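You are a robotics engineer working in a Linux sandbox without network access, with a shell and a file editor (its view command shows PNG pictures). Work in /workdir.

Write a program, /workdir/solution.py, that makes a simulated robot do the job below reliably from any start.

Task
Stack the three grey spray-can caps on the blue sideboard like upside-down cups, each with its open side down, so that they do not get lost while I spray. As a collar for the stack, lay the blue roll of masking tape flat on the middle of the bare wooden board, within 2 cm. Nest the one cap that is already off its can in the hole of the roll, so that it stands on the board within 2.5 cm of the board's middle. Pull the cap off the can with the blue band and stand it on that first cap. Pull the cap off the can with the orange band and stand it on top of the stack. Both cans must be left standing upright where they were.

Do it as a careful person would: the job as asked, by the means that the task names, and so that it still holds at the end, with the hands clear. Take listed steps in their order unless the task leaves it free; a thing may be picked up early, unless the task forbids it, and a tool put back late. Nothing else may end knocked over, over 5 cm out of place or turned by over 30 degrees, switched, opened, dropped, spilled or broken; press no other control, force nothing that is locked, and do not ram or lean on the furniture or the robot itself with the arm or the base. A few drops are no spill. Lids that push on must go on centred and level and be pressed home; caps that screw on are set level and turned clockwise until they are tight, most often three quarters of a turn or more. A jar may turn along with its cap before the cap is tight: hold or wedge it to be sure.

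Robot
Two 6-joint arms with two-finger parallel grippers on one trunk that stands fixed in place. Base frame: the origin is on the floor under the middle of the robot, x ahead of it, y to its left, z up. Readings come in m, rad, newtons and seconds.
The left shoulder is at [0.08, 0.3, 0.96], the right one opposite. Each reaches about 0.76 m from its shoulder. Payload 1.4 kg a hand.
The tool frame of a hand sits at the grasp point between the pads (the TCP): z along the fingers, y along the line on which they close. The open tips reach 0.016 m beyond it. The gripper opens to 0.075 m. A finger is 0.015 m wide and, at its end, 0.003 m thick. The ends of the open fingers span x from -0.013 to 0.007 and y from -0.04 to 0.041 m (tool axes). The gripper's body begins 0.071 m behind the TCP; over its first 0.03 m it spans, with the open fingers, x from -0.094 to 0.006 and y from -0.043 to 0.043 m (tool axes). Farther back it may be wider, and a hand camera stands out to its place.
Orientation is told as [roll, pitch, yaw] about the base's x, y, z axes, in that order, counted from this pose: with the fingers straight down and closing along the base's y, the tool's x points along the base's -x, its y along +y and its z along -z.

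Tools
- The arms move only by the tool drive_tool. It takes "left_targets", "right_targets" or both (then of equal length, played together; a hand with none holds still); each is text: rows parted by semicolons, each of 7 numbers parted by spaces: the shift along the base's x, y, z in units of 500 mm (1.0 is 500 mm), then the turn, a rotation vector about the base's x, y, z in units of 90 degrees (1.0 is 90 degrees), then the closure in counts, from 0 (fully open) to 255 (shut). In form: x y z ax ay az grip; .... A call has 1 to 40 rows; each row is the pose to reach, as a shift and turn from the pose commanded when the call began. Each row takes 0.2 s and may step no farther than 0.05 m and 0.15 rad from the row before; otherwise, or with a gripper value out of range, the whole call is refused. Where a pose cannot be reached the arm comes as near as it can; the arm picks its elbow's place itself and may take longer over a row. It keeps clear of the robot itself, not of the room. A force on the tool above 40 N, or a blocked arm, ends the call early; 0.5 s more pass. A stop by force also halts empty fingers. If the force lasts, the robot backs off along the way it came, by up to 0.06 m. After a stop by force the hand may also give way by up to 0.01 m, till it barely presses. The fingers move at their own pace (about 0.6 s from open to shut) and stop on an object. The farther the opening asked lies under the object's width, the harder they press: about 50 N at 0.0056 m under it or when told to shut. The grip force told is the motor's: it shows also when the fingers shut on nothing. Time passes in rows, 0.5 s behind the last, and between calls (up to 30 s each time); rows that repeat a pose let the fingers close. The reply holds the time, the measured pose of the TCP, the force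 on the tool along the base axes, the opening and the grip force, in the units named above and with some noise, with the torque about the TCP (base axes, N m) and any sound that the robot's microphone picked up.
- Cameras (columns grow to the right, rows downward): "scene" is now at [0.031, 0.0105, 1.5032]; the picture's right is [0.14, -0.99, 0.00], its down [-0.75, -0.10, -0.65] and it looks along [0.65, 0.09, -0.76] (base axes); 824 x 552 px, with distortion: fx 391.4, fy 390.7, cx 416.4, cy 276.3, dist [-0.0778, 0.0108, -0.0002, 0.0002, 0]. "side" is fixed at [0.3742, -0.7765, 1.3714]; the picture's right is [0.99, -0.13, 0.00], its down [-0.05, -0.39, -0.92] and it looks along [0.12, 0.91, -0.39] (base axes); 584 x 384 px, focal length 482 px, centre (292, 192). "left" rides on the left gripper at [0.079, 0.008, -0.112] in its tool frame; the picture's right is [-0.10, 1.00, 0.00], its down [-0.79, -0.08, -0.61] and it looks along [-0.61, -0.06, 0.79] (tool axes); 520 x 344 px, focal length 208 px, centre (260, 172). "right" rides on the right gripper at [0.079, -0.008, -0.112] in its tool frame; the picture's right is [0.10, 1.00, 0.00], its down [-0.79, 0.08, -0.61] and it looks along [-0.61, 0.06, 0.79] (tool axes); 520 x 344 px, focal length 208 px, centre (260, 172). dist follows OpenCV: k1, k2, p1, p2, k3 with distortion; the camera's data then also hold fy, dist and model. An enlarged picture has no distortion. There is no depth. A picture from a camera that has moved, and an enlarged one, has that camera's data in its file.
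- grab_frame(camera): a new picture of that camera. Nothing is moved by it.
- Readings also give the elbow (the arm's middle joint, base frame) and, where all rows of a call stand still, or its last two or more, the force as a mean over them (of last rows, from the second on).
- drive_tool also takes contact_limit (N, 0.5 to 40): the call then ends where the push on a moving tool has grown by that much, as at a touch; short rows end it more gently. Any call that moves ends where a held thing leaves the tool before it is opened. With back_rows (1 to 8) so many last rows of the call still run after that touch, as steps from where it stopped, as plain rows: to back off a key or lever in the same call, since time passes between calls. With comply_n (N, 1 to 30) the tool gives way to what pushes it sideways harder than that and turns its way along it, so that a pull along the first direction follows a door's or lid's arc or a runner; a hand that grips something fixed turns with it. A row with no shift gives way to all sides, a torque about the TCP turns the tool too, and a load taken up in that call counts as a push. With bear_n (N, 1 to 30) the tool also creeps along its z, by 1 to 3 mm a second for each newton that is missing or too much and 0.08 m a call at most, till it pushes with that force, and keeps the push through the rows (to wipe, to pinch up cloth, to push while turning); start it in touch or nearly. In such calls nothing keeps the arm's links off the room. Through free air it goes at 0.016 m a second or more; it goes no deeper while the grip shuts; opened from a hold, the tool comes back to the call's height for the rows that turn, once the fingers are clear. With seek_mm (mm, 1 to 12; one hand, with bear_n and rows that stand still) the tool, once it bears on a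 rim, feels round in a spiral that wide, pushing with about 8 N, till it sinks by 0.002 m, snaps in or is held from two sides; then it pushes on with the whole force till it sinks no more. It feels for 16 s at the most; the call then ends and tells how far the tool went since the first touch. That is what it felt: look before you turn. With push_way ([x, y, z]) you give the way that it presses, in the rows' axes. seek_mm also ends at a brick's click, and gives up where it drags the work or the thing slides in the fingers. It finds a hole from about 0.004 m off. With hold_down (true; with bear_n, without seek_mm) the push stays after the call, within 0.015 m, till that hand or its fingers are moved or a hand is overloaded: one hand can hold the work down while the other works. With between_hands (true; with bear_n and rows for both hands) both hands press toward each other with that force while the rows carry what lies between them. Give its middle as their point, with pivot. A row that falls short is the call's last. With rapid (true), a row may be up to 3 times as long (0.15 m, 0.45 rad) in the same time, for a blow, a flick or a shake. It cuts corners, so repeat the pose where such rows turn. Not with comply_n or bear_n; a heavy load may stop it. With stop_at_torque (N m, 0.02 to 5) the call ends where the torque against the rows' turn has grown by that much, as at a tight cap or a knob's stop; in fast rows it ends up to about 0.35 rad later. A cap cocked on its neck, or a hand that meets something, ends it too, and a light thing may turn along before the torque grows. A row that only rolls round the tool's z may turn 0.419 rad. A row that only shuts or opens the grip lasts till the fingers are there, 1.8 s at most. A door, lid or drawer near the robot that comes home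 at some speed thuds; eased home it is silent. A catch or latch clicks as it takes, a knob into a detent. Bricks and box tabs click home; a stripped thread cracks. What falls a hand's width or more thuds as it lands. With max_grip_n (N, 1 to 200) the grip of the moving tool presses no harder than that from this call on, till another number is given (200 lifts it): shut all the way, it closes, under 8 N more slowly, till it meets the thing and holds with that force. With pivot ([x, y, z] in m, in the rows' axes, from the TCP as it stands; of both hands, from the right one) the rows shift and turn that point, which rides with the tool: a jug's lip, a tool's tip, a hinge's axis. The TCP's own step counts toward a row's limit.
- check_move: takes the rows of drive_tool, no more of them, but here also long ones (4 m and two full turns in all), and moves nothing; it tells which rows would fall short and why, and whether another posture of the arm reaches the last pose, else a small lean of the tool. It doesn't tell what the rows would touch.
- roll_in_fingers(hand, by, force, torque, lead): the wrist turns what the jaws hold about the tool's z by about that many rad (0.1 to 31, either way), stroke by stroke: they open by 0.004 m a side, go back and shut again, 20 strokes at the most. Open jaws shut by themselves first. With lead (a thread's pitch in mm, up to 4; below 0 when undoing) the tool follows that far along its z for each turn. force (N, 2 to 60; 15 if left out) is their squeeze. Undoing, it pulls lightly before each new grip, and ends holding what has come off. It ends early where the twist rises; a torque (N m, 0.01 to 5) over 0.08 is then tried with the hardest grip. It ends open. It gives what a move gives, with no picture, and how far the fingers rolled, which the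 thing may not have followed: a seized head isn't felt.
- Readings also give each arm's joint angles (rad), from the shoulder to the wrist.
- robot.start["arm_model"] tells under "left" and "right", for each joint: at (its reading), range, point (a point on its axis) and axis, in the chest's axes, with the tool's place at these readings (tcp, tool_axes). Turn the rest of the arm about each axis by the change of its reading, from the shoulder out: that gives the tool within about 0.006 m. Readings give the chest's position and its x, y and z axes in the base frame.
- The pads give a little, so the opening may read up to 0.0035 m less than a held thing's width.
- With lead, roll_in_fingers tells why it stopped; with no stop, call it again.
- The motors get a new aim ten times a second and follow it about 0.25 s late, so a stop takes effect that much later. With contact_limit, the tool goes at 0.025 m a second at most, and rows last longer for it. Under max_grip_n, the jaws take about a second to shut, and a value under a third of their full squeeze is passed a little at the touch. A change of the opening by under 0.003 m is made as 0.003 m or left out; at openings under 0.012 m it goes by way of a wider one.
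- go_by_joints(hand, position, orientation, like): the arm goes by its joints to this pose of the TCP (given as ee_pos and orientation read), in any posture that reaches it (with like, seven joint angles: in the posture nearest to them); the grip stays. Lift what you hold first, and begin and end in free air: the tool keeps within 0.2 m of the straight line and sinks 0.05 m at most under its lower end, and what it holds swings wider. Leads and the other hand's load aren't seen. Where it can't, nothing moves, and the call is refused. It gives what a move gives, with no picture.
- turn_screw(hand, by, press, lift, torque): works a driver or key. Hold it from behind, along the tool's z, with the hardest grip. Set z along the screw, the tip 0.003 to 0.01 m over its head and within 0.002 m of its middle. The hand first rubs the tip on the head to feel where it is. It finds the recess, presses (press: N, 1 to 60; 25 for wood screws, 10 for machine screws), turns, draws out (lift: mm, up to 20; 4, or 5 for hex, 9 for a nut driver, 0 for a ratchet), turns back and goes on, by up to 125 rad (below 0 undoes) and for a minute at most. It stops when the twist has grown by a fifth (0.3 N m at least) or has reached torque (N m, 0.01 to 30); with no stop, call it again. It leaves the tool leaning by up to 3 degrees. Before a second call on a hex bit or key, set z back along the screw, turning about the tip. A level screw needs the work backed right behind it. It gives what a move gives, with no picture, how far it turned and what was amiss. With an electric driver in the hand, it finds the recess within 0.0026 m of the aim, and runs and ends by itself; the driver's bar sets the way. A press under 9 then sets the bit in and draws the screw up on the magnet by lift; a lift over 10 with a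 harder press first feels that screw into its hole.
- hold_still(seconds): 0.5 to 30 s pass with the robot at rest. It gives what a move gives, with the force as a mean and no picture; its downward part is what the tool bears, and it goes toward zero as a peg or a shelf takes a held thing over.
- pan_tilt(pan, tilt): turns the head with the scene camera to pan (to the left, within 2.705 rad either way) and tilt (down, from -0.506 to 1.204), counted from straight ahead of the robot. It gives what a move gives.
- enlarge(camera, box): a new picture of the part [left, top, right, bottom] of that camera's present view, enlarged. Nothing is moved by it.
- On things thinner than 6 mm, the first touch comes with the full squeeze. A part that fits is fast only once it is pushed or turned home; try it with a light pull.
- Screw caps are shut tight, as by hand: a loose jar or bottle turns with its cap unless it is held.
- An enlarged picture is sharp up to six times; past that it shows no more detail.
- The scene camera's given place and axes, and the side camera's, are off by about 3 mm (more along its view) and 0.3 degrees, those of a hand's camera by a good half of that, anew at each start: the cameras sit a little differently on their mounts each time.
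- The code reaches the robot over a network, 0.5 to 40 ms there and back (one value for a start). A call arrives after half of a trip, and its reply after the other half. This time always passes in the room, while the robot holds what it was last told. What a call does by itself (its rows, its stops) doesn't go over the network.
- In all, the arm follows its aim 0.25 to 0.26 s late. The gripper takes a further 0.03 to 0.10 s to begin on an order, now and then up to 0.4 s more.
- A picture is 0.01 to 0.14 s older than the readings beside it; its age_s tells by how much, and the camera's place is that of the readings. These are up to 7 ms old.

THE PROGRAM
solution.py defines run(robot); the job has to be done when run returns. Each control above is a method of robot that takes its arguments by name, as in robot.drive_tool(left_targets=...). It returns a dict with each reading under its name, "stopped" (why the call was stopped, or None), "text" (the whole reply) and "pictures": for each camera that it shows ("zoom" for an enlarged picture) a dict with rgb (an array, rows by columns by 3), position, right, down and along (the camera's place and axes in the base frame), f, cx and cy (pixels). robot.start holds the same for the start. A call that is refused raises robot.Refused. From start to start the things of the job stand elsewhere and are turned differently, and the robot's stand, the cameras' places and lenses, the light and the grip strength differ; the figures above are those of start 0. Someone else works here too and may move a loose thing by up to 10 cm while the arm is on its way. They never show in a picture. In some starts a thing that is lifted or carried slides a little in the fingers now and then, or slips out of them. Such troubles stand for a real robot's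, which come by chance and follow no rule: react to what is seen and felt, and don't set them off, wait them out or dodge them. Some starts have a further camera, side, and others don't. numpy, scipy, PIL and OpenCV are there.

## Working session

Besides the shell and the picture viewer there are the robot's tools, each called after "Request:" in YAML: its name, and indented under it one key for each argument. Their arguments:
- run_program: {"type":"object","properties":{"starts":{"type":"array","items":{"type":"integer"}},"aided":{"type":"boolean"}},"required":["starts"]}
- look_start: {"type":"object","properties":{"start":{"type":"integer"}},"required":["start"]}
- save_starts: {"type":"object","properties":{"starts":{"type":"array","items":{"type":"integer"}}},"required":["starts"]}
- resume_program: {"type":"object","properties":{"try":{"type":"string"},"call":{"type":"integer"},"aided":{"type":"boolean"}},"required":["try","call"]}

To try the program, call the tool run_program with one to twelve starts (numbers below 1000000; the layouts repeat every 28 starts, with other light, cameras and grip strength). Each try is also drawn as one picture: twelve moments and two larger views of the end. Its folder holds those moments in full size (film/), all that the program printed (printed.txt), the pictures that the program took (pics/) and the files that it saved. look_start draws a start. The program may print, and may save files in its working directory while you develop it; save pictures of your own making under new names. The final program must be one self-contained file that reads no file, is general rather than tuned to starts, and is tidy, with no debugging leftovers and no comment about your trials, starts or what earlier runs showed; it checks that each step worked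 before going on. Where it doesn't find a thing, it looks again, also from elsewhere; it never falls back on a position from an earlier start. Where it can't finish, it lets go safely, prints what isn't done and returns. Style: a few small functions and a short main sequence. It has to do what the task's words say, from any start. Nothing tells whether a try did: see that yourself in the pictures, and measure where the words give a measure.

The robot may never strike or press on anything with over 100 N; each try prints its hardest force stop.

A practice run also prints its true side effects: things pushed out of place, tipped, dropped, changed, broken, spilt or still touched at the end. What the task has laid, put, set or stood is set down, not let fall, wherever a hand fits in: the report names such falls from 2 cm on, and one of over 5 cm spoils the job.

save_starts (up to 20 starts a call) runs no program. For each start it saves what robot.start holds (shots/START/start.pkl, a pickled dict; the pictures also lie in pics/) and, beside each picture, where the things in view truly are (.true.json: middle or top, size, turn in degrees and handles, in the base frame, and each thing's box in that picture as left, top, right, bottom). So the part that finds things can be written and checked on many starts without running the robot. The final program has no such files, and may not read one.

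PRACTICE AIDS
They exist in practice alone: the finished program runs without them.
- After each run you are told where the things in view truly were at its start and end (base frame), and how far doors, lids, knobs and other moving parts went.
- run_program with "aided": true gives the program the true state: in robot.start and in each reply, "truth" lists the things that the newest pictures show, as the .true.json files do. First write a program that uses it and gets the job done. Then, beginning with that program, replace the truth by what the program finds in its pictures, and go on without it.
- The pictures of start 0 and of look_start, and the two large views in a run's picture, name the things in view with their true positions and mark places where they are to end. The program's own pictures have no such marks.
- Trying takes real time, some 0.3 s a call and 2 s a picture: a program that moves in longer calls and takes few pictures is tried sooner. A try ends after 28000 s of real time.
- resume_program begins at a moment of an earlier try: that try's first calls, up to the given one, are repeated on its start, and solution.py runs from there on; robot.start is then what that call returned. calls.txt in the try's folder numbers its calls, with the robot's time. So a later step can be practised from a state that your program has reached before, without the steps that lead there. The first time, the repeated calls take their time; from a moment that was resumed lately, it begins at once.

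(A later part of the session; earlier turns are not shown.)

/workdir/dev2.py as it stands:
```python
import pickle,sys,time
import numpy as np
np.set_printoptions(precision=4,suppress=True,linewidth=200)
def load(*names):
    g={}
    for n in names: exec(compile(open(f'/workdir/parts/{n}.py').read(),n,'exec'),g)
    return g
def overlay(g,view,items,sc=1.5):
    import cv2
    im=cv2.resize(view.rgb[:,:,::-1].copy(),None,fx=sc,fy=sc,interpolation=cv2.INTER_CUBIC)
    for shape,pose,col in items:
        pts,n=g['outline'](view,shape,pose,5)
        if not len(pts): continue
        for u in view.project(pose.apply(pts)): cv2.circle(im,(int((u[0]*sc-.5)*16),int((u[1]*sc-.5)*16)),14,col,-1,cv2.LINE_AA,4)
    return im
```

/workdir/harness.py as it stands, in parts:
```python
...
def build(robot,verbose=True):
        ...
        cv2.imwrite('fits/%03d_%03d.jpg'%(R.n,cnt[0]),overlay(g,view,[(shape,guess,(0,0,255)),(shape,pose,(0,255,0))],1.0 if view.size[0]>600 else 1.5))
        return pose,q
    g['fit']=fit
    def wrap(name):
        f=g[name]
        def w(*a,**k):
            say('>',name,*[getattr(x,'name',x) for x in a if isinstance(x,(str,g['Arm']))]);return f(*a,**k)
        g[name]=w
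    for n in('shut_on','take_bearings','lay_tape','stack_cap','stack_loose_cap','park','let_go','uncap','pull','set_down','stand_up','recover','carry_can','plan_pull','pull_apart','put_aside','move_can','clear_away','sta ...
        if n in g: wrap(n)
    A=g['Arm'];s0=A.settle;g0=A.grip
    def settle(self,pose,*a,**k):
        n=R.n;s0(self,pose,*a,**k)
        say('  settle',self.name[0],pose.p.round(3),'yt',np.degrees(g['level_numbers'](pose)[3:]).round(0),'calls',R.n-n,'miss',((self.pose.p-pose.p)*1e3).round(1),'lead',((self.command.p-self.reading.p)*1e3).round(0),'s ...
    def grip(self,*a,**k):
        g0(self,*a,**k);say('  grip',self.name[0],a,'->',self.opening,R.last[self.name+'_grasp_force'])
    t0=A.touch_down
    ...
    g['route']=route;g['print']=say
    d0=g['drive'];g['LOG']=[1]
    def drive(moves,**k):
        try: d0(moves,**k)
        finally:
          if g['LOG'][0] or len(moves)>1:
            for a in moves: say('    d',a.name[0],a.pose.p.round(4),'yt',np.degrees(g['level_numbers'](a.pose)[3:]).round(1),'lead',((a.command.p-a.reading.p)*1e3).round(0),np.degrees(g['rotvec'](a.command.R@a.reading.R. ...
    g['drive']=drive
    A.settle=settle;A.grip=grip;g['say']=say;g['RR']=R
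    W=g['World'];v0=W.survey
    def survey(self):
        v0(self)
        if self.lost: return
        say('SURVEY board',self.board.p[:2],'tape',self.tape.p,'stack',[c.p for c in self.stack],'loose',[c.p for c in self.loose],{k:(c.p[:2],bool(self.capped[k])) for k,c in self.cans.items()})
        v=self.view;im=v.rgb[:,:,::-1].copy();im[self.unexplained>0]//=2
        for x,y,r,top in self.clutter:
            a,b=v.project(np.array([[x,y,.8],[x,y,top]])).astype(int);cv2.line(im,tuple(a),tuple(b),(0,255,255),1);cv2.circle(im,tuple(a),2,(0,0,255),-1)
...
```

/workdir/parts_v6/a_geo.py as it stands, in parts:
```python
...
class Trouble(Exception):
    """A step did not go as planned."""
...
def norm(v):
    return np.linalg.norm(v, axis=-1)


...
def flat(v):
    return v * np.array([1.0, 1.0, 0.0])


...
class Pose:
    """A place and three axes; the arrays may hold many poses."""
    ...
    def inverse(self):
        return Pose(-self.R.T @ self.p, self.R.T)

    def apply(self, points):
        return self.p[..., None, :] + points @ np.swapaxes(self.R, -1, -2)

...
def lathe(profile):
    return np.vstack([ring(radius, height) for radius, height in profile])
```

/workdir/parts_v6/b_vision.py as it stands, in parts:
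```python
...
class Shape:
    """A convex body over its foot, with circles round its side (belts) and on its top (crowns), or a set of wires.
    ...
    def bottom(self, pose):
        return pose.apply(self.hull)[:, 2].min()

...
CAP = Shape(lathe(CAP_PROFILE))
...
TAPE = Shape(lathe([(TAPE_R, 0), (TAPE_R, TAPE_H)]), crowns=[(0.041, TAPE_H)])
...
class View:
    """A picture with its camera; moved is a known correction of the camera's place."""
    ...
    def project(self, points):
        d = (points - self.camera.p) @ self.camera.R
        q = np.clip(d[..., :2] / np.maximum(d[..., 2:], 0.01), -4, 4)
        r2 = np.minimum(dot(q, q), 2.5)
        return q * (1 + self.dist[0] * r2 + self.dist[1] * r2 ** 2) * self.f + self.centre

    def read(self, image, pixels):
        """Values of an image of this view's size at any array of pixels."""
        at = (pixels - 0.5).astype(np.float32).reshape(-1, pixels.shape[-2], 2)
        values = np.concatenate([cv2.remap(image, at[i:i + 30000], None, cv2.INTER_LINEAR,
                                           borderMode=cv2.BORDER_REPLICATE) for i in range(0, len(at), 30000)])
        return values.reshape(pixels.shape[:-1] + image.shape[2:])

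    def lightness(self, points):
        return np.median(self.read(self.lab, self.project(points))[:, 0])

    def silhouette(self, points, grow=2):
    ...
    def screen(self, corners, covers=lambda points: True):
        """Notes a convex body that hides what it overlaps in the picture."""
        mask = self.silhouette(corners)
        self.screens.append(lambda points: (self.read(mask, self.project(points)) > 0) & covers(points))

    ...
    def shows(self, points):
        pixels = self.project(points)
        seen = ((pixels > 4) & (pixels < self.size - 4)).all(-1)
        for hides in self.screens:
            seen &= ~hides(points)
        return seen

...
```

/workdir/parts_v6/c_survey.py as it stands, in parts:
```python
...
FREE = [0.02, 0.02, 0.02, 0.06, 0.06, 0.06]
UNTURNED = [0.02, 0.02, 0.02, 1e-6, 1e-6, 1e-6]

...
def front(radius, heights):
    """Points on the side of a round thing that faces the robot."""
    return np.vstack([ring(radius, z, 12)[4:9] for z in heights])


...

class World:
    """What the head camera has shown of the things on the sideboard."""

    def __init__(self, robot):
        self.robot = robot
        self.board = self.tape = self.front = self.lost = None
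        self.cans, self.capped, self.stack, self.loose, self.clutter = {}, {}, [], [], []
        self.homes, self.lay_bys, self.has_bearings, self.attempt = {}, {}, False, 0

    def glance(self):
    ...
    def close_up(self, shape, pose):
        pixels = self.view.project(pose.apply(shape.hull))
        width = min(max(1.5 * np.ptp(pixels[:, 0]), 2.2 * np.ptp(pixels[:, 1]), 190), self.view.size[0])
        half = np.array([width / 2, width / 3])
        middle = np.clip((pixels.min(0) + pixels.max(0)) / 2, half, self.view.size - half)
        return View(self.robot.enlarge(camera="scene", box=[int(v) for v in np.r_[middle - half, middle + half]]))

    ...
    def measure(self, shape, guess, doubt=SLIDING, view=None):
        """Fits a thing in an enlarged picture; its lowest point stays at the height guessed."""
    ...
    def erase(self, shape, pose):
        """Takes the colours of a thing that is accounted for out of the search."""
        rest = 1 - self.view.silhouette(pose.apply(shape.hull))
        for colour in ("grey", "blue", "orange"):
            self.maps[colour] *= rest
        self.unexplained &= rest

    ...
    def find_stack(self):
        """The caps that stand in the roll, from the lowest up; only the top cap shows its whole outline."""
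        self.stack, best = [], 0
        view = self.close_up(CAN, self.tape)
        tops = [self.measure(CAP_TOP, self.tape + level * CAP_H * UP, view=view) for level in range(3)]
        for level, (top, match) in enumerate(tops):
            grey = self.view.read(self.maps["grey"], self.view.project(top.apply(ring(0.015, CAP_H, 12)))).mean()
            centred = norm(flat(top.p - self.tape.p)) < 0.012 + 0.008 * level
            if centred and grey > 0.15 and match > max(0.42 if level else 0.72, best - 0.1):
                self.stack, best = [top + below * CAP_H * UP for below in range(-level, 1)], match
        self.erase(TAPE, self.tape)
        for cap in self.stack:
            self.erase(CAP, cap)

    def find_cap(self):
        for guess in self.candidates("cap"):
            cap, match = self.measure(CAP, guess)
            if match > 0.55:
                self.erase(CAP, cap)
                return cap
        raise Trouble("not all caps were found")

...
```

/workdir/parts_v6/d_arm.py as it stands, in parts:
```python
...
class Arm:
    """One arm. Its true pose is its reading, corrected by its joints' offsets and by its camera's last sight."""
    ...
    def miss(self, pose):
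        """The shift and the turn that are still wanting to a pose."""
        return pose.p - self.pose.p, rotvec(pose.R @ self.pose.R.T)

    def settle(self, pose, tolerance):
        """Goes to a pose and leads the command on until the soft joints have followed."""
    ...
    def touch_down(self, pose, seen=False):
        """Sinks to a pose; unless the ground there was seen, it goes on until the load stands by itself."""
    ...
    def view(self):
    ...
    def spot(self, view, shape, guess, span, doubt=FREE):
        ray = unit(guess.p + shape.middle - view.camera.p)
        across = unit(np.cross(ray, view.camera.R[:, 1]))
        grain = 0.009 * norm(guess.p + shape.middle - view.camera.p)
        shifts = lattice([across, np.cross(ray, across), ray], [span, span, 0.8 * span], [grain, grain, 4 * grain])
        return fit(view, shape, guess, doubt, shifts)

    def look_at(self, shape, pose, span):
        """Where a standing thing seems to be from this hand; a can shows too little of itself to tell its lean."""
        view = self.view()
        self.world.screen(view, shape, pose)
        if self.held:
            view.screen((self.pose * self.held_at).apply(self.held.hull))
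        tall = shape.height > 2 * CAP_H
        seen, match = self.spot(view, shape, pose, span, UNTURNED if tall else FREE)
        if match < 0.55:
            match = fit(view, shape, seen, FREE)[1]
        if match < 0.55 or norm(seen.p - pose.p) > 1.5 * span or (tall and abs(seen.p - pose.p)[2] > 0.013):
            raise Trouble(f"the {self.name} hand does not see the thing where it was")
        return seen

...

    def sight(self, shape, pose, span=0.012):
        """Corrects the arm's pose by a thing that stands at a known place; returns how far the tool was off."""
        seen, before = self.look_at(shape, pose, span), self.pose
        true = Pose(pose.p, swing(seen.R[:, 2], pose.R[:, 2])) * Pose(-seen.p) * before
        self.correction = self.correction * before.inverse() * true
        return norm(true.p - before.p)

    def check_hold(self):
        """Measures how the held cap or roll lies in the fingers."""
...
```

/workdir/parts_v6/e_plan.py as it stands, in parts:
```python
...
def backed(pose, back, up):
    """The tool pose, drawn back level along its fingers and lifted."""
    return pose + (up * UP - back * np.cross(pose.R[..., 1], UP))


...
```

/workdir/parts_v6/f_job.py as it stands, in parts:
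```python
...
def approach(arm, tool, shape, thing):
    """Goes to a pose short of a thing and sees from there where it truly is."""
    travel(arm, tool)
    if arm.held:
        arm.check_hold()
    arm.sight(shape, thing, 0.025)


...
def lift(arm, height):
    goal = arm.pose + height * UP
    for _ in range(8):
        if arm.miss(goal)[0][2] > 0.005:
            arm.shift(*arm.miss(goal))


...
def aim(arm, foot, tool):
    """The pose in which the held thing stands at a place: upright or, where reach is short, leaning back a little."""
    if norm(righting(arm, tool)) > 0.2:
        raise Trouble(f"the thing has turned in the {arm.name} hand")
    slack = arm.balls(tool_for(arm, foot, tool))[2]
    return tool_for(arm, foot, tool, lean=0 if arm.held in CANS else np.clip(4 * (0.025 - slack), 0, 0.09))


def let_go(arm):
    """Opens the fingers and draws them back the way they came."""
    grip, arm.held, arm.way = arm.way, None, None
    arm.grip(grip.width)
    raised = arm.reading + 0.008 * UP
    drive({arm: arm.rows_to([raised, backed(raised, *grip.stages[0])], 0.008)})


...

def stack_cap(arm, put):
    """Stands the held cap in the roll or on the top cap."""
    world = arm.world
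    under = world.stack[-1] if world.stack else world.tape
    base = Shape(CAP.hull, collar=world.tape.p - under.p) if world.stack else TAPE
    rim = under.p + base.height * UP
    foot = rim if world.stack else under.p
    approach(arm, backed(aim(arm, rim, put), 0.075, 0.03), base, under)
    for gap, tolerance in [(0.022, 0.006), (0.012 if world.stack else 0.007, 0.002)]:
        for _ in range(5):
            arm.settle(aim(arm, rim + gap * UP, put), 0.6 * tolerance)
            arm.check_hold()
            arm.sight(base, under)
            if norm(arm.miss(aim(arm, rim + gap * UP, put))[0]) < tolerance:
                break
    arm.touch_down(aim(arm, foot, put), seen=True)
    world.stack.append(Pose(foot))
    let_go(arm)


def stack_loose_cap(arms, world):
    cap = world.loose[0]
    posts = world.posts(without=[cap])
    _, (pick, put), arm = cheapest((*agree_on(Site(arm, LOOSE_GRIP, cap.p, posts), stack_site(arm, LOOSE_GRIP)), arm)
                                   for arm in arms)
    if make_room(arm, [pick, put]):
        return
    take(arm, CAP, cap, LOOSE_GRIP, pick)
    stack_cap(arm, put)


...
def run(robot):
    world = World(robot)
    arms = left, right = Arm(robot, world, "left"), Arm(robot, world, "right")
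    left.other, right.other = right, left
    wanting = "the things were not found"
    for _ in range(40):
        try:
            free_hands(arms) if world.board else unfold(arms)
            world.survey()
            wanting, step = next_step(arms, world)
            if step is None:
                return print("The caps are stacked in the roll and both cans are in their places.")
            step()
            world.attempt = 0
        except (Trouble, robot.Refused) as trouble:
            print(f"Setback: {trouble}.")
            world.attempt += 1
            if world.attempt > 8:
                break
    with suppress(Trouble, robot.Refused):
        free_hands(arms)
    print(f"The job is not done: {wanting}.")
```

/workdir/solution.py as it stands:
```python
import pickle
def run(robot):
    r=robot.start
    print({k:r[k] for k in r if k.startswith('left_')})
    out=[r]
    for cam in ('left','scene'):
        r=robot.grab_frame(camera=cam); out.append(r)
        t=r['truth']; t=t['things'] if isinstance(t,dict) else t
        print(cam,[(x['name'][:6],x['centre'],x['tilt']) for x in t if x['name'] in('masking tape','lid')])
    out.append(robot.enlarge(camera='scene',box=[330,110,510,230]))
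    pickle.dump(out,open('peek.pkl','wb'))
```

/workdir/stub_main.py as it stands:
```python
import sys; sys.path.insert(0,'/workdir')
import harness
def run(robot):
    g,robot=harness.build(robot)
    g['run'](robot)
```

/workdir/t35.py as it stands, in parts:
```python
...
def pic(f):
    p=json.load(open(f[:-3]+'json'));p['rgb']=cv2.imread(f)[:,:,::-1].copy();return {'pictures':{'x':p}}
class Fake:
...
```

```bash
cd /workdir; cat > t36.py <<'E'
import pickle,numpy as np,cv2
R=pickle.load(open('/tmp/capfeat.pkl','rb'));print(len(R))
for r in R:
    r['d']=np.median(r['top'])-np.median(r['side']);r['rel']=r['d']/np.median(r['side']);r['sp']=np.subtract(*np.percentile(r['top'],[90,10]))
def show(key,rev=False,n=10):
    print(key)
    for r in sorted(R,key=lambda r:r[key],reverse=rev)[:n]: print('  ',r['run'],r['pic'],r['kind'],'top %.1f side %.1f d %.1f spread %.1f'%(np.median(r['top']),np.median(r['side']),r['d'],r['sp']))
show('d',n=14);show('sp',True)
print('d pct',np.percentile([r['d'] for r in R],[5,25,50,75,95]).round(1))
S=sorted(R,key=lambda r:r['d'])[:16]
ims=[cv2.resize(r['crop'][:,:,::-1],(220,240)) for r in S]
for im,r in zip(ims,S):cv2.putText(im,r['run'][-3:]+' %.1f'%r['d'],(3,16),0,0.55,(0,0,255),2)
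cv2.imwrite('/tmp/feat.png',np.vstack([np.hstack(ims[:8]),np.hstack(ims[8:])]))
E
python3 t36.py
```

```text
329
d
   043_start402 619 loose top 25.6 side 39.4 d -13.8 spread 9.9
   043_start402 585 loose top 25.4 side 39.0 d -13.6 spread 10.3
   043_start402 752 top3 top 28.5 side 41.3 d -12.8 spread 9.8
   043_start402 703 top3 top 28.3 side 41.0 d -12.8 spread 10.0
   037_start200 336 top2 top 65.8 side 72.2 d -6.4 spread 3.9
   037_start200 301 top2 top 66.1 side 72.2 d -6.1 spread 3.8
   037_start200 388 top2 top 66.1 side 71.9 d -5.8 spread 4.0
   037_start200 525 top3 top 52.4 side 56.9 d -4.5 spread 3.9
   037_start201 572 top3 top 50.2 side 48.1 d 2.1 spread 1.6
   037_start201 629 top3 top 50.2 side 47.5 d 2.7 spread 1.7
   037_start201 389 top2 top 63.6 side 60.2 d 3.3 spread 2.6
   042_start301 477 top3 top 55.8 side 52.4 d 3.4 spread 1.7
   037_start201 514 top2 top 63.6 side 60.1 d 3.4 spread 2.7
   042_start301 339 top2 top 69.7 side 66.1 d 3.6 spread 2.5
sp
   043_start402 585 loose top 25.4 side 39.0 d -13.6 spread 10.3
   043_start402 703 top3 top 28.3 side 41.0 d -12.8 spread 10.0
   043_start402 619 loose top 25.6 side 39.4 d -13.8 spread 9.9
   043_start402 752 top3 top 28.5 side 41.3 d -12.8 spread 9.8
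   037_start200 388 top2 top 66.1 side 71.9 d -5.8 spread 4.0
   037_start200 336 top2 top 65.8 side 72.2 d -6.4 spread 3.9
   037_start200 525 top3 top 52.4 side 56.9 d -4.5 spread 3.9
   037_start200 301 top2 top 66.1 side 72.2 d -6.1 spread 3.8
   037_start200 170 top1 top 65.4 side 58.3 d 7.1 spread 3.6
   043_start399 293 top2 top 73.9 side 68.6 d 5.3 spread 3.4
d pct [ 4.4 12.6 19.9 22.3 24.9]
```

View /tmp/feat.png

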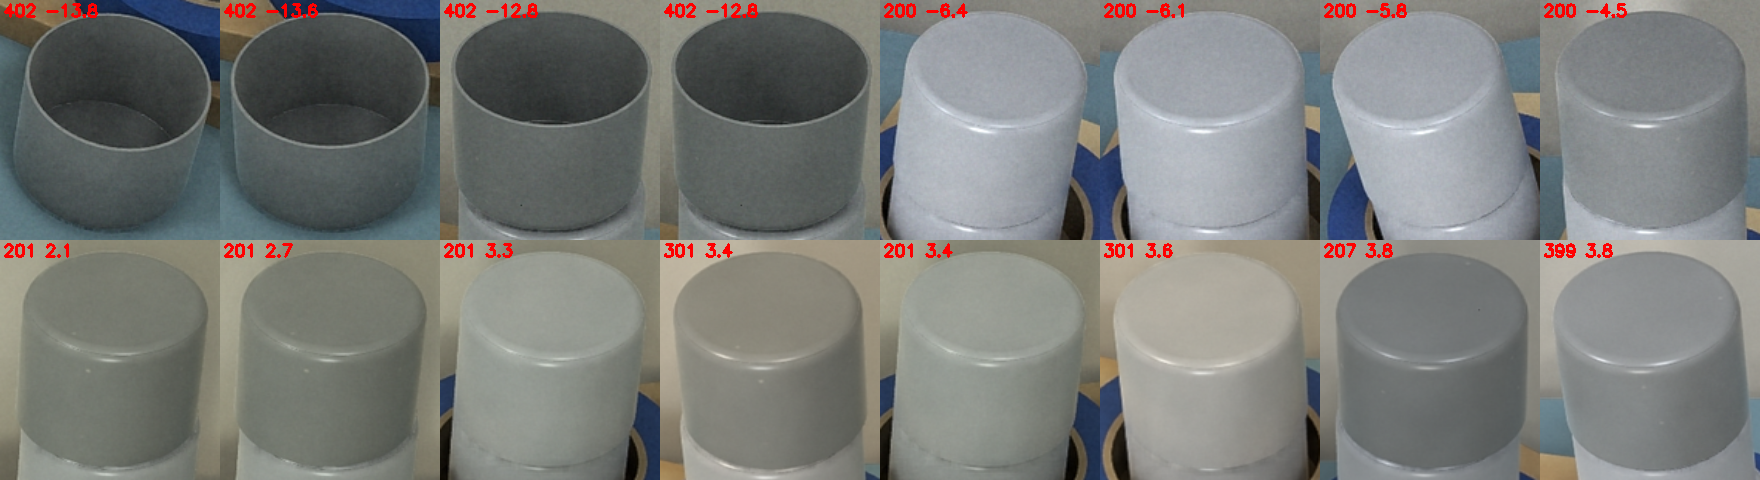

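```bash
cd /workdir; python3 - <<'E'
def sub(f,a,b):
    s=open(f).read();assert s.count(a)==1,(f,a,s.count(a));open(f,'w').write(s.replace(a,b))
sub('parts/b_vision.py','''    def lightness(self, points):
        return np.median(self.read(self.lab, self.project(points))[:, 0])
''','''    def lightness(self, points, percentiles=50):
        return np.percentile(self.read(self.lab, self.project(points))[:, 0], percentiles)
''')
f='parts/c_survey.py'
sub(f,'''UNTURNED = [0.02''','''STEADY = [0.02, 0.02, 0.02, 0.005, 0.005, 1e-6]
UNTURNED = [0.02''')
sub(f,'''class World:
''','''def check_open_side(view, cap):
    """A cap that stands the wrong way up shows its inside, which is unevenly lit and darker than its wall."""
    top = cap.apply(lathe([(radius, CAP_H) for radius in (0.008, 0.016, 0.023)]))
    if view.shows(top).mean() > 0.5:
        dark, middle, bright = view.lightness(top[view.shows(top)], [10, 50, 90])
        if middle < 0.83 * view.lightness(cap.apply(front(CAP_R, [0.03, 0.04]))) and bright - dark > 0.15 * middle:
            raise Trouble("a cap stands with its open side up")


class World:
''')
sub(f,'''        for cap in self.stack:
            self.erase(CAP, cap)

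''','''        for cap in self.stack:
            self.erase(CAP, cap)
        if self.stack:
            check_open_side(view, self.stack[-1])

''')
sub(f,'''            cap, match = self.measure(CAP, guess)
            if match > 0.55:
''','''            view = self.close_up(CAP, guess)
            cap, match = self.measure(CAP, guess, view=view)
            if match > 0.55:
                check_open_side(view, cap)
''')
f='parts/d_arm.py'
sub(f,'def look_at(self, shape, pose, span):','def look_at(self, shape, pose, span, doubt=FREE):')
sub(f,'UNTURNED if tall else FREE)','UNTURNED if tall else doubt)')
sub(f,'def sight(self, shape, pose, span=0.012):','def sight(self, shape, pose, span=0.012, doubt=FREE):')
sub(f,'self.look_at(shape, pose, span), self.pose','self.look_at(shape, pose, span, doubt), self.pose')
f='parts/f_job.py'
s=open(f).read();a=s.index('def stack_cap(');b=s.index('def stack_loose_cap(')
open(f,'w').write(s[:a]+'''def hover(arm, base, under, put, gap, tolerance):
    """Centres the held cap over its base; from so near, the stack shows too little of itself to tell its lean."""
    foot = under.p + (base.height + gap) * UP
    for _ in range(5):
        arm.settle(aim(arm, foot, put), 0.6 * tolerance)
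        arm.check_hold()
        arm.sight(base, under, doubt=FREE if base is TAPE else STEADY)
        if norm(arm.miss(aim(arm, foot, put))[0]) < tolerance:
            return


def is_seated(arm, foot):
    """Whether the held cap is down at a place and upright enough to stay there."""
    cap = arm.pose * arm.held_at
    return norm(flat(cap.p - foot)) < 0.004 and CAP.bottom(cap) - foot[2] < 0.006 and cap.R[2, 2] > np.cos(0.12)


def stack_cap(arm, put):
    """Stands the held cap in the roll or on the top cap, and lets go only when it is seated."""
    world = arm.world
    under = world.stack[-1] if world.stack else world.tape
    base = Shape(CAP.hull, collar=world.tape.p - under.p) if world.stack else TAPE
    rim = under.p + base.height * UP
    foot = rim if world.stack else under.p
    approach(arm, backed(aim(arm, rim, put), 0.075, 0.03), base, under)
    hover(arm, base, under, put, 0.022, 0.006)
    for _ in range(3):
        hover(arm, base, under, put, 0.012 if world.stack else 0.007, 0.002)
        arm.touch_down(aim(arm, foot, put), seen=True)
        if is_seated(arm, foot):
            world.stack.append(Pose(foot))
            return let_go(arm)
        lift(arm, rim[2] - foot[2] + 0.015)
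    raise Trouble("the cap does not sit centred and upright")


'''+s[b:])
sub(f,'{wanting}','{world.lost or wanting}')
E
cat > t37.py <<'E'
import json,cv2,numpy as np,sys
from dev2 import *
g=load('a_geo','b_vision','c_survey','d_arm','e_plan','f_job');globals().update(g)
d='runs/043_start402/pics/'
def V(n):
    p=json.load(open(d+n+'.json'));p['rgb']=cv2.imread(d+n+'.png')[:,:,::-1].copy();return View({'pictures':{'x':p}})
o=np.array([.89,-.45,0]);s=np.cross(UP,o)
def lean(P): return np.degrees([P.R[:,2]@o,P.R[:,2]@s]).round(1)
base=Shape(CAP.hull,collar=np.array([0.001,-0.004,-0.0512]))
for dd in (0.06,0.01,0.005,0.003,1e-6):
  pile=Pose([0.695,-0.028,0.872]);held=None;print('doubt',dd)
  for a,b in [(521,522),(529,530),(534,535),(539,540),(547,548),(555,556),(567,568)]:
    v=V('%d_left'%a)
    guess=Pose(v.camera.p+o*0.125+[0,0,0.028]) if held is None else v.camera*held
    h,q=Arm.spot(None,v,CAP,guess,0.02);held=v.camera.inverse()*h
    v=V('%d_left'%b);v.screen(h.apply(CAP.hull))
    pile,m=Arm.spot(None,v,base,pile,0.025 if a==521 else 0.012,FREE if a==521 else [.02]*3+[dd,dd,1e-6])
    rel=pile.inverse()*h;mid=rel.apply(CAP.middle[None])[0]-CAP.middle
    print('  ',b,'pile',lean(pile),round(m,2),'cap middle rel',(np.array([mid@o,mid@s,mid[2]])*1e3).round(1),'rel lean',lean(rel))
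print('truth at 568: middle rel',(np.array([np.array([-5,1,0])@o,np.array([-5,1,0])@s,64])),'lean 5')
E
python3 t37.py
```

```text
doubt 0.06
   522 pile [1.6 4.9] 1.0 cap middle rel [-85.6  -5.3  76.4] rel lean [0.6 0. ]
   530 pile [0.1 4.5] 1.0 cap middle rel [ 2.2  1.9 69.2] rel lean [2.4 0.7]
   535 pile [0.3 5.2] 0.99 cap middle rel [ 0.9  2.3 62.9] rel lean [ 2.  -0.7]
   540 pile [-0.3  5.3] 0.96 cap middle rel [ 2.3 -2.7 63.1] rel lean [2.1 0.4]
   548 pile [-2.4  5.4] 0.98 cap middle rel [ 3.4  1.3 63.7] rel lean [3.  0.2]
   556 pile [-4.9  5.5] 0.93 cap middle rel [ 2.7  1.2 62.3] rel lean [ 4.6 -0. ]
   568 pile [-10.4   5.5] 0.76 cap middle rel [ 6.  -1.1 63.3] rel lean [6.5 0.2]
doubt 0.01
   522 pile [1.6 4.9] 1.0 cap middle rel [-85.6  -5.3  76.4] rel lean [0.6 0. ]
   530 pile [1.2 4.8] 0.96 cap middle rel [ 0.9  1.6 68.9] rel lean [1.3 0.4]
   535 pile [0.9 5.1] 1.0 cap middle rel [ 0.3  2.4 62.7] rel lean [ 1.4 -0.6]
   540 pile [0.5 5.2] 0.91 cap middle rel [ 1.4 -2.6 62.8] rel lean [1.3 0.5]
   548 pile [0.9 5.3] 0.91 cap middle rel [-0.3  1.5 63.4] rel lean [-0.4  0.3]
   556 pile [1.5 5.2] 1.0 cap middle rel [-4.   1.4 62.6] rel lean [-1.8  0.2]
   568 pile [1.8 5.3] 0.98 cap middle rel [-6.5 -0.9 64.1] rel lean [-5.7  0.4]
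doubt 0.005
   522 pile [1.6 4.9] 1.0 cap middle rel [-85.6  -5.3  76.4] rel lean [0.6 0. ]
   530 pile [1.5 4.9] 0.97 cap middle rel [ 0.6  1.5 68.8] rel lean [1.  0.3]
   535 pile [1.6 5. ] 0.98 cap middle rel [-0.6  2.5 62.5] rel lean [ 0.7 -0.5]
   540 pile [1.8 5. ] 0.92 cap middle rel [ 0.  -2.4 63. ] rel lean [-0.   0.7]
   548 pile [1.9 5.1] 0.98 cap middle rel [-1.2  1.6 63.8] rel lean [-1.3  0.5]
   556 pile [2.  5.1] 0.99 cap middle rel [-4.5  1.5 62.7] rel lean [-2.3  0.3]
   568 pile [2.1 5.2] 0.99 cap middle rel [-6.7 -0.8 64.2] rel lean [-5.9  0.5]
doubt 0.003
   522 pile [1.6 4.9] 1.0 cap middle rel [-85.6  -5.3  76.4] rel lean [0.6 0. ]
   530 pile [1.6 4.9] 0.93 cap middle rel [ 0.6  1.5 68.7] rel lean [0.9 0.2]
   535 pile [1.6 4.9] 0.98 cap middle rel [-0.5  2.5 62.5] rel lean [ 0.7 -0.5]
   540 pile [1.7 5. ] 0.91 cap middle rel [ 0.1 -2.3 62.9] rel lean [0.1 0.7]
   548 pile [1.7 5. ] 0.98 cap middle rel [-1.   1.7 63.7] rel lean [-1.1  0.6]
   556 pile [1.8 5. ] 0.99 cap middle rel [-4.2  1.6 62.7] rel lean [-2.1  0.4]
   568 pile [1.8 5.1] 0.99 cap middle rel [-6.4 -0.7 64.1] rel lean [-5.7  0.5]
doubt 1e-06
   522 pile [1.6 4.9] 1.0 cap middle rel [-85.6  -5.3  76.4] rel lean [0.6 0. ]
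   530 pile [1.6 4.9] 0.94 cap middle rel [ 0.5  1.4 68.7] rel lean [0.9 0.2]
   535 pile [1.6 4.9] 0.98 cap middle rel [-0.5  2.5 62.5] rel lean [ 0.7 -0.5]
   540 pile [1.6 4.9] 0.91 cap middle rel [ 0.2 -2.3 62.9] rel lean [0.2 0.8]
   548 pile [1.6 4.9] 0.97 cap middle rel [-0.9  1.8 63.7] rel lean [-1.   0.6]
   556 pile [1.6 4.9] 1.0 cap middle rel [-4.1  1.7 62.6] rel lean [-1.9  0.5]
   568 pile [1.6 4.9] 0.98 cap middle rel [-6.2 -0.6 64.1] rel lean [-5.5  0.7]
truth at 568: middle rel [-4.9  -1.36 64.  ] lean 5
```

```bash
cd /workdir; python3 - <<'E'
import pickle,numpy as np
R=pickle.load(open('/tmp/capfeat.pkl','rb'))
print([(r['run'],r['pic']) for r in R if np.median(r['top'])<0.83*np.median(r['side']) and np.subtract(*np.percentile(r['top'],[90,10]))>0.15*np.median(r['top'])])
E
cat > t38.py <<'E'
from t35 import *
d='runs/043_start402'
z=sorted(glob.glob(d+'/pics/*.png'),key=lambda f:int(f.split('/')[-1].split('_')[0]));r=Fake();w=World(r)
for i,f in enumerate(z):
    if 'scene' not in f or '/000_' in f: continue
    r.scene=pic(f);r.zooms=[]
    for h in z[i+1:]:
        if 'zoom' not in h:break
        r.zooms.append(pic(h))
    w.survey();print(f[-13:],len(w.stack),len(w.loose),w.lost)
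E
python3 t38.py; sed -i "s/'stand_can','turn_cap')/'stand_can','hover')/" harness.py; sed -i "s/^    A.settle=settle;/    i0=g['is_seated']\n    def is_seated(arm,foot):\n        c=arm.pose*arm.held_at;ok=i0(arm,foot);say('SEATED' if ok else 'Not seated',((c.p-foot)*1e3).round(1),np.degrees(np.arccos(c.R[2,2])).round(1));return ok\n    g['is_seated']=is_seated\n    A.settle=settle;/" harness.py; cp stub_main.py solution.py
```

```text
[('043_start402', '585'), ('043_start402', '619'), ('043_start402', '703'), ('043_start402', '752')]
006_scene.png 0 1 None
042_scene.png 0 1 None
050_scene.png 0 1 None
104_scene.png 0 1 None
139_scene.png 0 1 None
172_scene.png 0 1 None
219_scene.png 0 1 None
287_scene.png 1 0 None
411_scene.png 2 0 None
585_scene.png 2 0 a cap stands with its open side up
619_scene.png 2 0 a cap stands with its open side up
703_scene.png 3 0 a cap stands with its open side up
752_scene.png 3 0 a cap stands with its open side up
```

Request:
run_program:
  starts: [402,145,150,248,237,257]
  aided: true

```text
start 402: the program ran to its end; ended at 659 s after 514 calls; force stops 0; side effects: none; picture: runs/049_start402/film.png
truly, at the start (base frame, m): masking tape middle [0.475, 0.014, 0.812], turned -90.0 degrees; bare sample board middle [0.699, -0.035, 0.809], turned 73.0 degrees; lid middle [0.46, -0.093, 0.826], turned 90.0 degrees; spray can middle [0.417, 0.182, 0.889], turned 137.0 degrees; lid middle [0.417, 0.182, 0.973], turned 137.0 degrees; spray can middle [0.412, -0.185, 0.889], turned 65.0 degrees; lid middle [0.412, -0.185, 0.973], turned 65.0 degrees; dial middle [0.47, 0.387, 0.848], turned to 0.0 degrees (shut 0.0, open 355.0); kitchen timer middle [0.47, 0.387, 0.817], turned 90.0 degrees; kitchen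 scale middle [0.66, 0.337, 0.809], turned 90.0 degrees; top sideboard drawer middle [0.524, -0.25, 0.63], slid to 0.0 (shut 0.0, open 0.308); hand vacuum middle [0.57, -0.621, 0.876], turned 100.0 degrees; kitchen scale tare button middle [0.746, 0.392, 0.819], slid to -0.0 (shut 0.0, open 0.002)
truly, at the end (base frame, m): masking tape middle [0.693, -0.029, 0.83], turned -79.0 degrees; bare sample board middle [0.699, -0.035, 0.809], turned 72.0 degrees; lid middle [0.694, -0.029, 0.844], turned 85.0 degrees; spray can middle [0.415, 0.18, 0.889], turned 136.0 degrees; lid middle [0.693, -0.031, 0.895], turned -26.0 degrees; spray can middle [0.408, -0.182, 0.889], turned 64.0 degrees; lid middle [0.695, -0.033, 0.947], turned 149.0 degrees; dial middle [0.47, 0.387, 0.848], turned to 0.0 degrees (shut 0.0, open 355.0); hand vacuum power button middle [0.556, -0.542, 0.952], slid to -0.0 (shut 0.0, open 0.002); kitchen timer middle [0.47, 0.387, 0.817], turned 90.0 degrees; hand vacuum middle [0.57, -0.621, 0.876], turned 100.0 degrees
truly, parts that move: dial turns from 0 (shut) to 355 (open) degrees: 0 at the start, 0 to 0 on the way, 0 at the end; top sideboard drawer slides from 0 (shut) to 308 (open) mm: 0 at the start, 0 to 0 on the way, 0 at the end; kitchen scale tare button slides from 0 (shut) to 2 (open) mm: -0 at the start, -0 to -0 on the way, -0 at the end; hand vacuum power button slides from 0 (shut) to 2 (open) mm: -0 at the start, -0 to -0 on the way, -0 at the end; left sideboard door turns from 0 (shut) to 108 (open) degrees: 0 at the start, 0 to 0 on the way, 0 at the end
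#514 The caps are stacked in the roll and both cans are in their places.

start 145: the program ran to its end; ended at 741 s after 598 calls; force stops 0; side effects: none; picture: runs/049_start145/film.png
truly, at the start (base frame, m): masking tape middle [0.445, 0.148, 0.812], turned 115.0 degrees; bare sample board middle [0.731, -0.073, 0.809], turned 101.0 degrees; lid middle [0.503, -0.03, 0.826], turned 90.0 degrees; spray can middle [0.472, 0.29, 0.889], turned 139.0 degrees; lid middle [0.472, 0.29, 0.973], turned 139.0 degrees; spray can middle [0.527, -0.163, 0.889], turned -160.0 degrees; lid middle [0.527, -0.163, 0.973], turned -160.0 degrees; hand vacuum middle [0.57, -0.521, 0.876], turned 100.0 degrees; dial middle [0.513, 0.45, 0.848], turned to 0.0 degrees (shut 0.0, open 355.0); kitchen timer middle [0.513, 0.45, 0.817], turned 90.0 degrees; top sideboard drawer middle [0.524, -0.15, 0.63], slid to 0.0 (shut 0.0, open 0.308); kitchen scale middle [0.703, 0.4, 0.809], turned 90.0 degrees
truly, at the end (base frame, m): masking tape middle [0.726, -0.074, 0.83], turned 60.0 degrees; bare sample board middle [0.731, -0.073, 0.809], turned 101.0 degrees; lid middle [0.726, -0.077, 0.844], turned 78.0 degrees; spray can middle [0.471, 0.284, 0.889], turned 136.0 degrees; lid middle [0.727, -0.081, 0.895], turned -49.0 degrees; spray can middle [0.526, -0.16, 0.889], turned -147.0 degrees; lid middle [0.728, -0.079, 0.947], turned -84.0 degrees; hand vacuum power button middle [0.557, -0.443, 0.952], slid to -0.0 (shut 0.0, open 0.002); dial middle [0.513, 0.45, 0.848], turned to 0.0 degrees (shut 0.0, open 355.0); kitchen timer middle [0.513, 0.45, 0.817], turned 90.0 degrees; hand vacuum middle [0.57, -0.522, 0.876], turned 100.0 degrees
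truly, parts that move: dial turns from 0 (shut) to 355 (open) degrees: 0 at the start, 0 to 0 on the way, 0 at the end; top sideboard drawer slides from 0 (shut) to 308 (open) mm: 0 at the start, 0 to 0 on the way, 0 at the end; hand vacuum power button slides from 0 (shut) to 2 (open) mm: -0 at the start, -0 to -0 on the way, -0 at the end; left sideboard door turns from 0 (shut) to 108 (open) degrees: 0 at the start, 0 to 0 on the way, 0 at the end; kitchen scale tare button slides from 0 (shut) to 2 (open) mm: -0 at the start, -0 to -0 on the way, -0 at the end
#598 The caps are stacked in the roll and both cans are in their places.

start 150: the program ran to its end; ended at 720 s after 525 calls; force stops 0; side effects: none; picture: runs/049_start150/film.png
truly, at the start (base frame, m): masking tape middle [0.475, 0.014, 0.812], turned -90.0 degrees; bare sample board middle [0.699, -0.035, 0.809], turned 73.0 degrees; lid middle [0.46, -0.093, 0.826], turned 90.0 degrees; spray can middle [0.417, 0.182, 0.889], turned 137.0 degrees; lid middle [0.417, 0.182, 0.973], turned 137.0 degrees; spray can middle [0.412, -0.185, 0.889], turned 65.0 degrees; lid middle [0.412, -0.185, 0.973], turned 65.0 degrees; dial middle [0.47, 0.387, 0.848], turned to 0.0 degrees (shut 0.0, open 355.0); kitchen timer middle [0.47, 0.387, 0.817], turned 90.0 degrees; kitchen scale middle [0.66, 0.337, 0.809], turned 90.0 degrees; top sideboard drawer middle [0.524, -0.25, 0.63], slid to 0.0 (shut 0.0, open 0.308); hand vacuum middle [0.57, -0.621, 0.876], turned 100.0 degrees; kitchen scale tare button middle [0.746, 0.392, 0.819], slid to -0.0 (shut 0.0, open 0.002)
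truly, at the end (base frame, m): masking tape middle [0.694, -0.028, 0.83], turned -79.0 degrees; bare sample board middle [0.699, -0.035, 0.809], turned 72.0 degrees; lid middle [0.696, -0.029, 0.844], turned 85.0 degrees; spray can middle [0.417, 0.179, 0.889], turned 137.0 degrees; lid middle [0.697, -0.03, 0.895], turned -19.0 degrees; spray can middle [0.409, -0.181, 0.889], turned 64.0 degrees; lid middle [0.698, -0.029, 0.947], turned 155.0 degrees; dial middle [0.47, 0.387, 0.848], turned to 0.0 degrees (shut 0.0, open 355.0); hand vacuum power button middle [0.556, -0.542, 0.952], slid to -0.0 (shut 0.0, open 0.002); kitchen timer middle [0.47, 0.387, 0.817], turned 90.0 degrees; hand vacuum middle [0.57, -0.621, 0.876], turned 100.0 degrees
truly, parts that move: dial turns from 0 (shut) to 355 (open) degrees: 0 at the start, 0 to 0 on the way, 0 at the end; top sideboard drawer slides from 0 (shut) to 308 (open) mm: 0 at the start, 0 to 0 on the way, 0 at the end; kitchen scale tare button slides from 0 (shut) to 2 (open) mm: -0 at the start, -0 to -0 on the way, -0 at the end; hand vacuum power button slides from 0 (shut) to 2 (open) mm: -0 at the start, -0 to -0 on the way, -0 at the end; left sideboard door turns from 0 (shut) to 108 (open) degrees: 0 at the start, 0 to 0 on the way, 0 at the end
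#24 Setback: the right hand does not see the thing where it was.
#525 The caps are stacked in the roll and both cans are in their places.

start 248: the program ran to its end; ended at 484 s after 409 calls; force stops 0; side effects: none; picture: runs/049_start248/film.png
truly, at the start (base frame, m): masking tape middle [0.491, 0.142, 0.812], turned 115.0 degrees; bare sample board middle [0.698, -0.053, 0.809], turned 68.0 degrees; lid middle [0.46, -0.062, 0.826], turned 90.0 degrees; spray can middle [0.478, 0.286, 0.889], turned -48.0 degrees; lid middle [0.478, 0.286, 0.973], turned -48.0 degrees; spray can middle [0.462, -0.182, 0.889], turned 158.0 degrees; lid middle [0.462, -0.182, 0.973], turned 158.0 degrees; dial middle [0.47, 0.418, 0.848], turned to 0.0 degrees (shut 0.0, open 355.0); kitchen timer middle [0.47, 0.418, 0.817], turned 90.0 degrees; hand vacuum power button middle [0.556, -0.442, 0.952], slid to -0.0 (shut 0.0, open 0.002); hand vacuum middle [0.57, -0.521, 0.876], turned 100.0 degrees; top sideboard drawer middle [0.524, -0.15, 0.63], slid to 0.0 (shut 0.0, open 0.308); kitchen scale middle [0.66, 0.368, 0.809], turned 90.0 degrees
truly, at the end (base frame, m): masking tape middle [0.694, -0.051, 0.83], turned 96.0 degrees; bare sample board middle [0.698, -0.053, 0.809], turned 68.0 degrees; lid middle [0.695, -0.051, 0.844], turned 71.0 degrees; spray can middle [0.478, 0.285, 0.889], turned -48.0 degrees; lid middle [0.694, -0.05, 0.895], turned -174.0 degrees; spray can middle [0.461, -0.187, 0.889], turned 157.0 degrees; lid middle [0.694, -0.051, 0.947], turned -117.0 degrees; dial middle [0.47, 0.418, 0.848], turned to 0.0 degrees (shut 0.0, open 355.0); hand vacuum power button middle [0.556, -0.442, 0.952], slid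 to -0.0 (shut 0.0, open 0.002); kitchen timer middle [0.47, 0.418, 0.817], turned 90.0 degrees; hand vacuum middle [0.57, -0.521, 0.876], turned 100.0 degrees; kitchen scale middle [0.66, 0.368, 0.809], turned 90.0 degrees
truly, parts that move: dial turns from 0 (shut) to 355 (open) degrees: 0 at the start, 0 to 0 on the way, 0 at the end; hand vacuum power button slides from 0 (shut) to 2 (open) mm: -0 at the start, -0 to -0 on the way, -0 at the end; top sideboard drawer slides from 0 (shut) to 308 (open) mm: 0 at the start, 0 to 0 on the way, 0 at the end; kitchen scale tare button slides from 0 (shut) to 2 (open) mm: -0 at the start, -0 to -0 on the way, -0 at the end; left sideboard door turns from 0 (shut) to 108 (open) degrees: 0 at the start, 0 to 0 on the way, 0 at the end
#409 The caps are stacked in the roll and both cans are in their places.

start 237: the program ran to its end; ended at 539 s after 462 calls; force stops 0; side effects: none; picture: runs/049_start237/film.png
truly, at the start (base frame, m): masking tape middle [0.463, 0.042, 0.812], turned 106.0 degrees; bare sample board middle [0.699, -0.045, 0.809], turned -71.0 degrees; lid middle [0.46, -0.076, 0.826], turned 90.0 degrees; spray can middle [0.494, 0.275, 0.889], turned 101.0 degrees; lid middle [0.494, 0.275, 0.973], turned 101.0 degrees; spray can middle [0.517, -0.191, 0.889], turned -38.0 degrees; lid middle [0.517, -0.191, 0.973], turned -38.0 degrees; dial middle [0.47, 0.404, 0.848], turned to 0.0 degrees (shut 0.0, open 355.0); kitchen timer middle [0.47, 0.404, 0.817], turned 90.0 degrees; hand vacuum power button middle [0.556, -0.442, 0.952], slid to -0.0 (shut 0.0, open 0.002); hand vacuum middle [0.57, -0.521, 0.876], turned 100.0 degrees; top sideboard drawer middle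 [0.524, -0.15, 0.63], slid to 0.0 (shut 0.0, open 0.308); kitchen scale middle [0.66, 0.354, 0.809], turned 90.0 degrees
truly, at the end (base frame, m): masking tape middle [0.693, -0.041, 0.83], turned 97.0 degrees; bare sample board middle [0.699, -0.045, 0.809], turned -71.0 degrees; lid middle [0.689, -0.044, 0.844], turned 71.0 degrees; spray can middle [0.492, 0.268, 0.889], turned 99.0 degrees; lid middle [0.689, -0.042, 0.895], turned -72.0 degrees; spray can middle [0.515, -0.187, 0.889], turned -41.0 degrees; lid middle [0.688, -0.041, 0.947], turned 113.0 degrees; hand vacuum power button middle [0.556, -0.442, 0.952], slid to -0.0 (shut 0.0, open 0.002); dial middle [0.47, 0.404, 0.848], turned to 0.0 degrees (shut 0.0, open 355.0); kitchen timer middle [0.47, 0.404, 0.817], turned 90.0 degrees; hand vacuum middle [0.57, -0.521, 0.876], turned 100.0 degrees
truly, parts that move: dial turns from 0 (shut) to 355 (open) degrees: 0 at the start, 0 to 0 on the way, 0 at the end; hand vacuum power button slides from 0 (shut) to 2 (open) mm: -0 at the start, -0 to -0 on the way, -0 at the end; top sideboard drawer slides from 0 (shut) to 308 (open) mm: 0 at the start, 0 to 0 on the way, 0 at the end; kitchen scale tare button slides from 0 (shut) to 2 (open) mm: -0 at the start, -0 to -0 on the way, -0 at the end
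#462 The caps are stacked in the roll and both cans are in their places.

start 257: the program ran to its end; ended at 659 s after 540 calls; force stops 0; side effects: none; picture: runs/049_start257/film.png
truly, at the start (base frame, m): masking tape middle [0.445, 0.148, 0.812], turned 115.0 degrees; bare sample board middle [0.731, -0.073, 0.809], turned 101.0 degrees; lid middle [0.503, -0.03, 0.826], turned 90.0 degrees; spray can middle [0.472, 0.29, 0.889], turned 139.0 degrees; lid middle [0.472, 0.29, 0.973], turned 139.0 degrees; spray can middle [0.527, -0.163, 0.889], turned -160.0 degrees; lid middle [0.527, -0.163, 0.973], turned -160.0 degrees; hand vacuum middle [0.57, -0.521, 0.876], turned 100.0 degrees; top sideboard drawer middle [0.524, -0.15, 0.63], slid to 0.0 (shut 0.0, open 0.308); kitchen scale middle [0.703, 0.4, 0.809], turned 90.0 degrees
truly, at the end (base frame, m): masking tape middle [0.726, -0.074, 0.83], turned 61.0 degrees; bare sample board middle [0.731, -0.073, 0.809], turned 101.0 degrees; lid middle [0.725, -0.077, 0.844], turned 77.0 degrees; spray can middle [0.471, 0.291, 0.889], turned 139.0 degrees; lid middle [0.725, -0.078, 0.895], turned 30.0 degrees; spray can middle [0.513, -0.162, 0.889], turned -160.0 degrees; lid middle [0.725, -0.076, 0.947], turned -30.0 degrees; hand vacuum power button middle [0.556, -0.442, 0.952], slid to -0.0 (shut 0.0, open 0.002); dial middle [0.513, 0.45, 0.848], turned to 0.0 degrees (shut 0.0, open 355.0); kitchen timer middle [0.513, 0.45, 0.817], turned 90.0 degrees; hand vacuum middle [0.57, -0.521, 0.876], turned 100.0 degrees
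truly, parts that move: top sideboard drawer slides from 0 (shut) to 308 (open) mm: 0 at the start, 0 to 0 on the way, 0 at the end; dial turns from 0 (shut) to 355 (open) degrees: 0 at the start, 0 to 0 on the way, 0 at the end; hand vacuum power button slides from 0 (shut) to 2 (open) mm: -0 at the start, -0 to -0 on the way, -0 at the end; left sideboard door turns from 0 (shut) to 108 (open) degrees: 0 at the start, 0 to 0 on the way, 0 at the end; kitchen scale tare button slides from 0 (shut) to 2 (open) mm: -0 at the start, -0 to -0 on the way, -0 at the end
#540 The caps are stacked in the roll and both cans are in their places.
```

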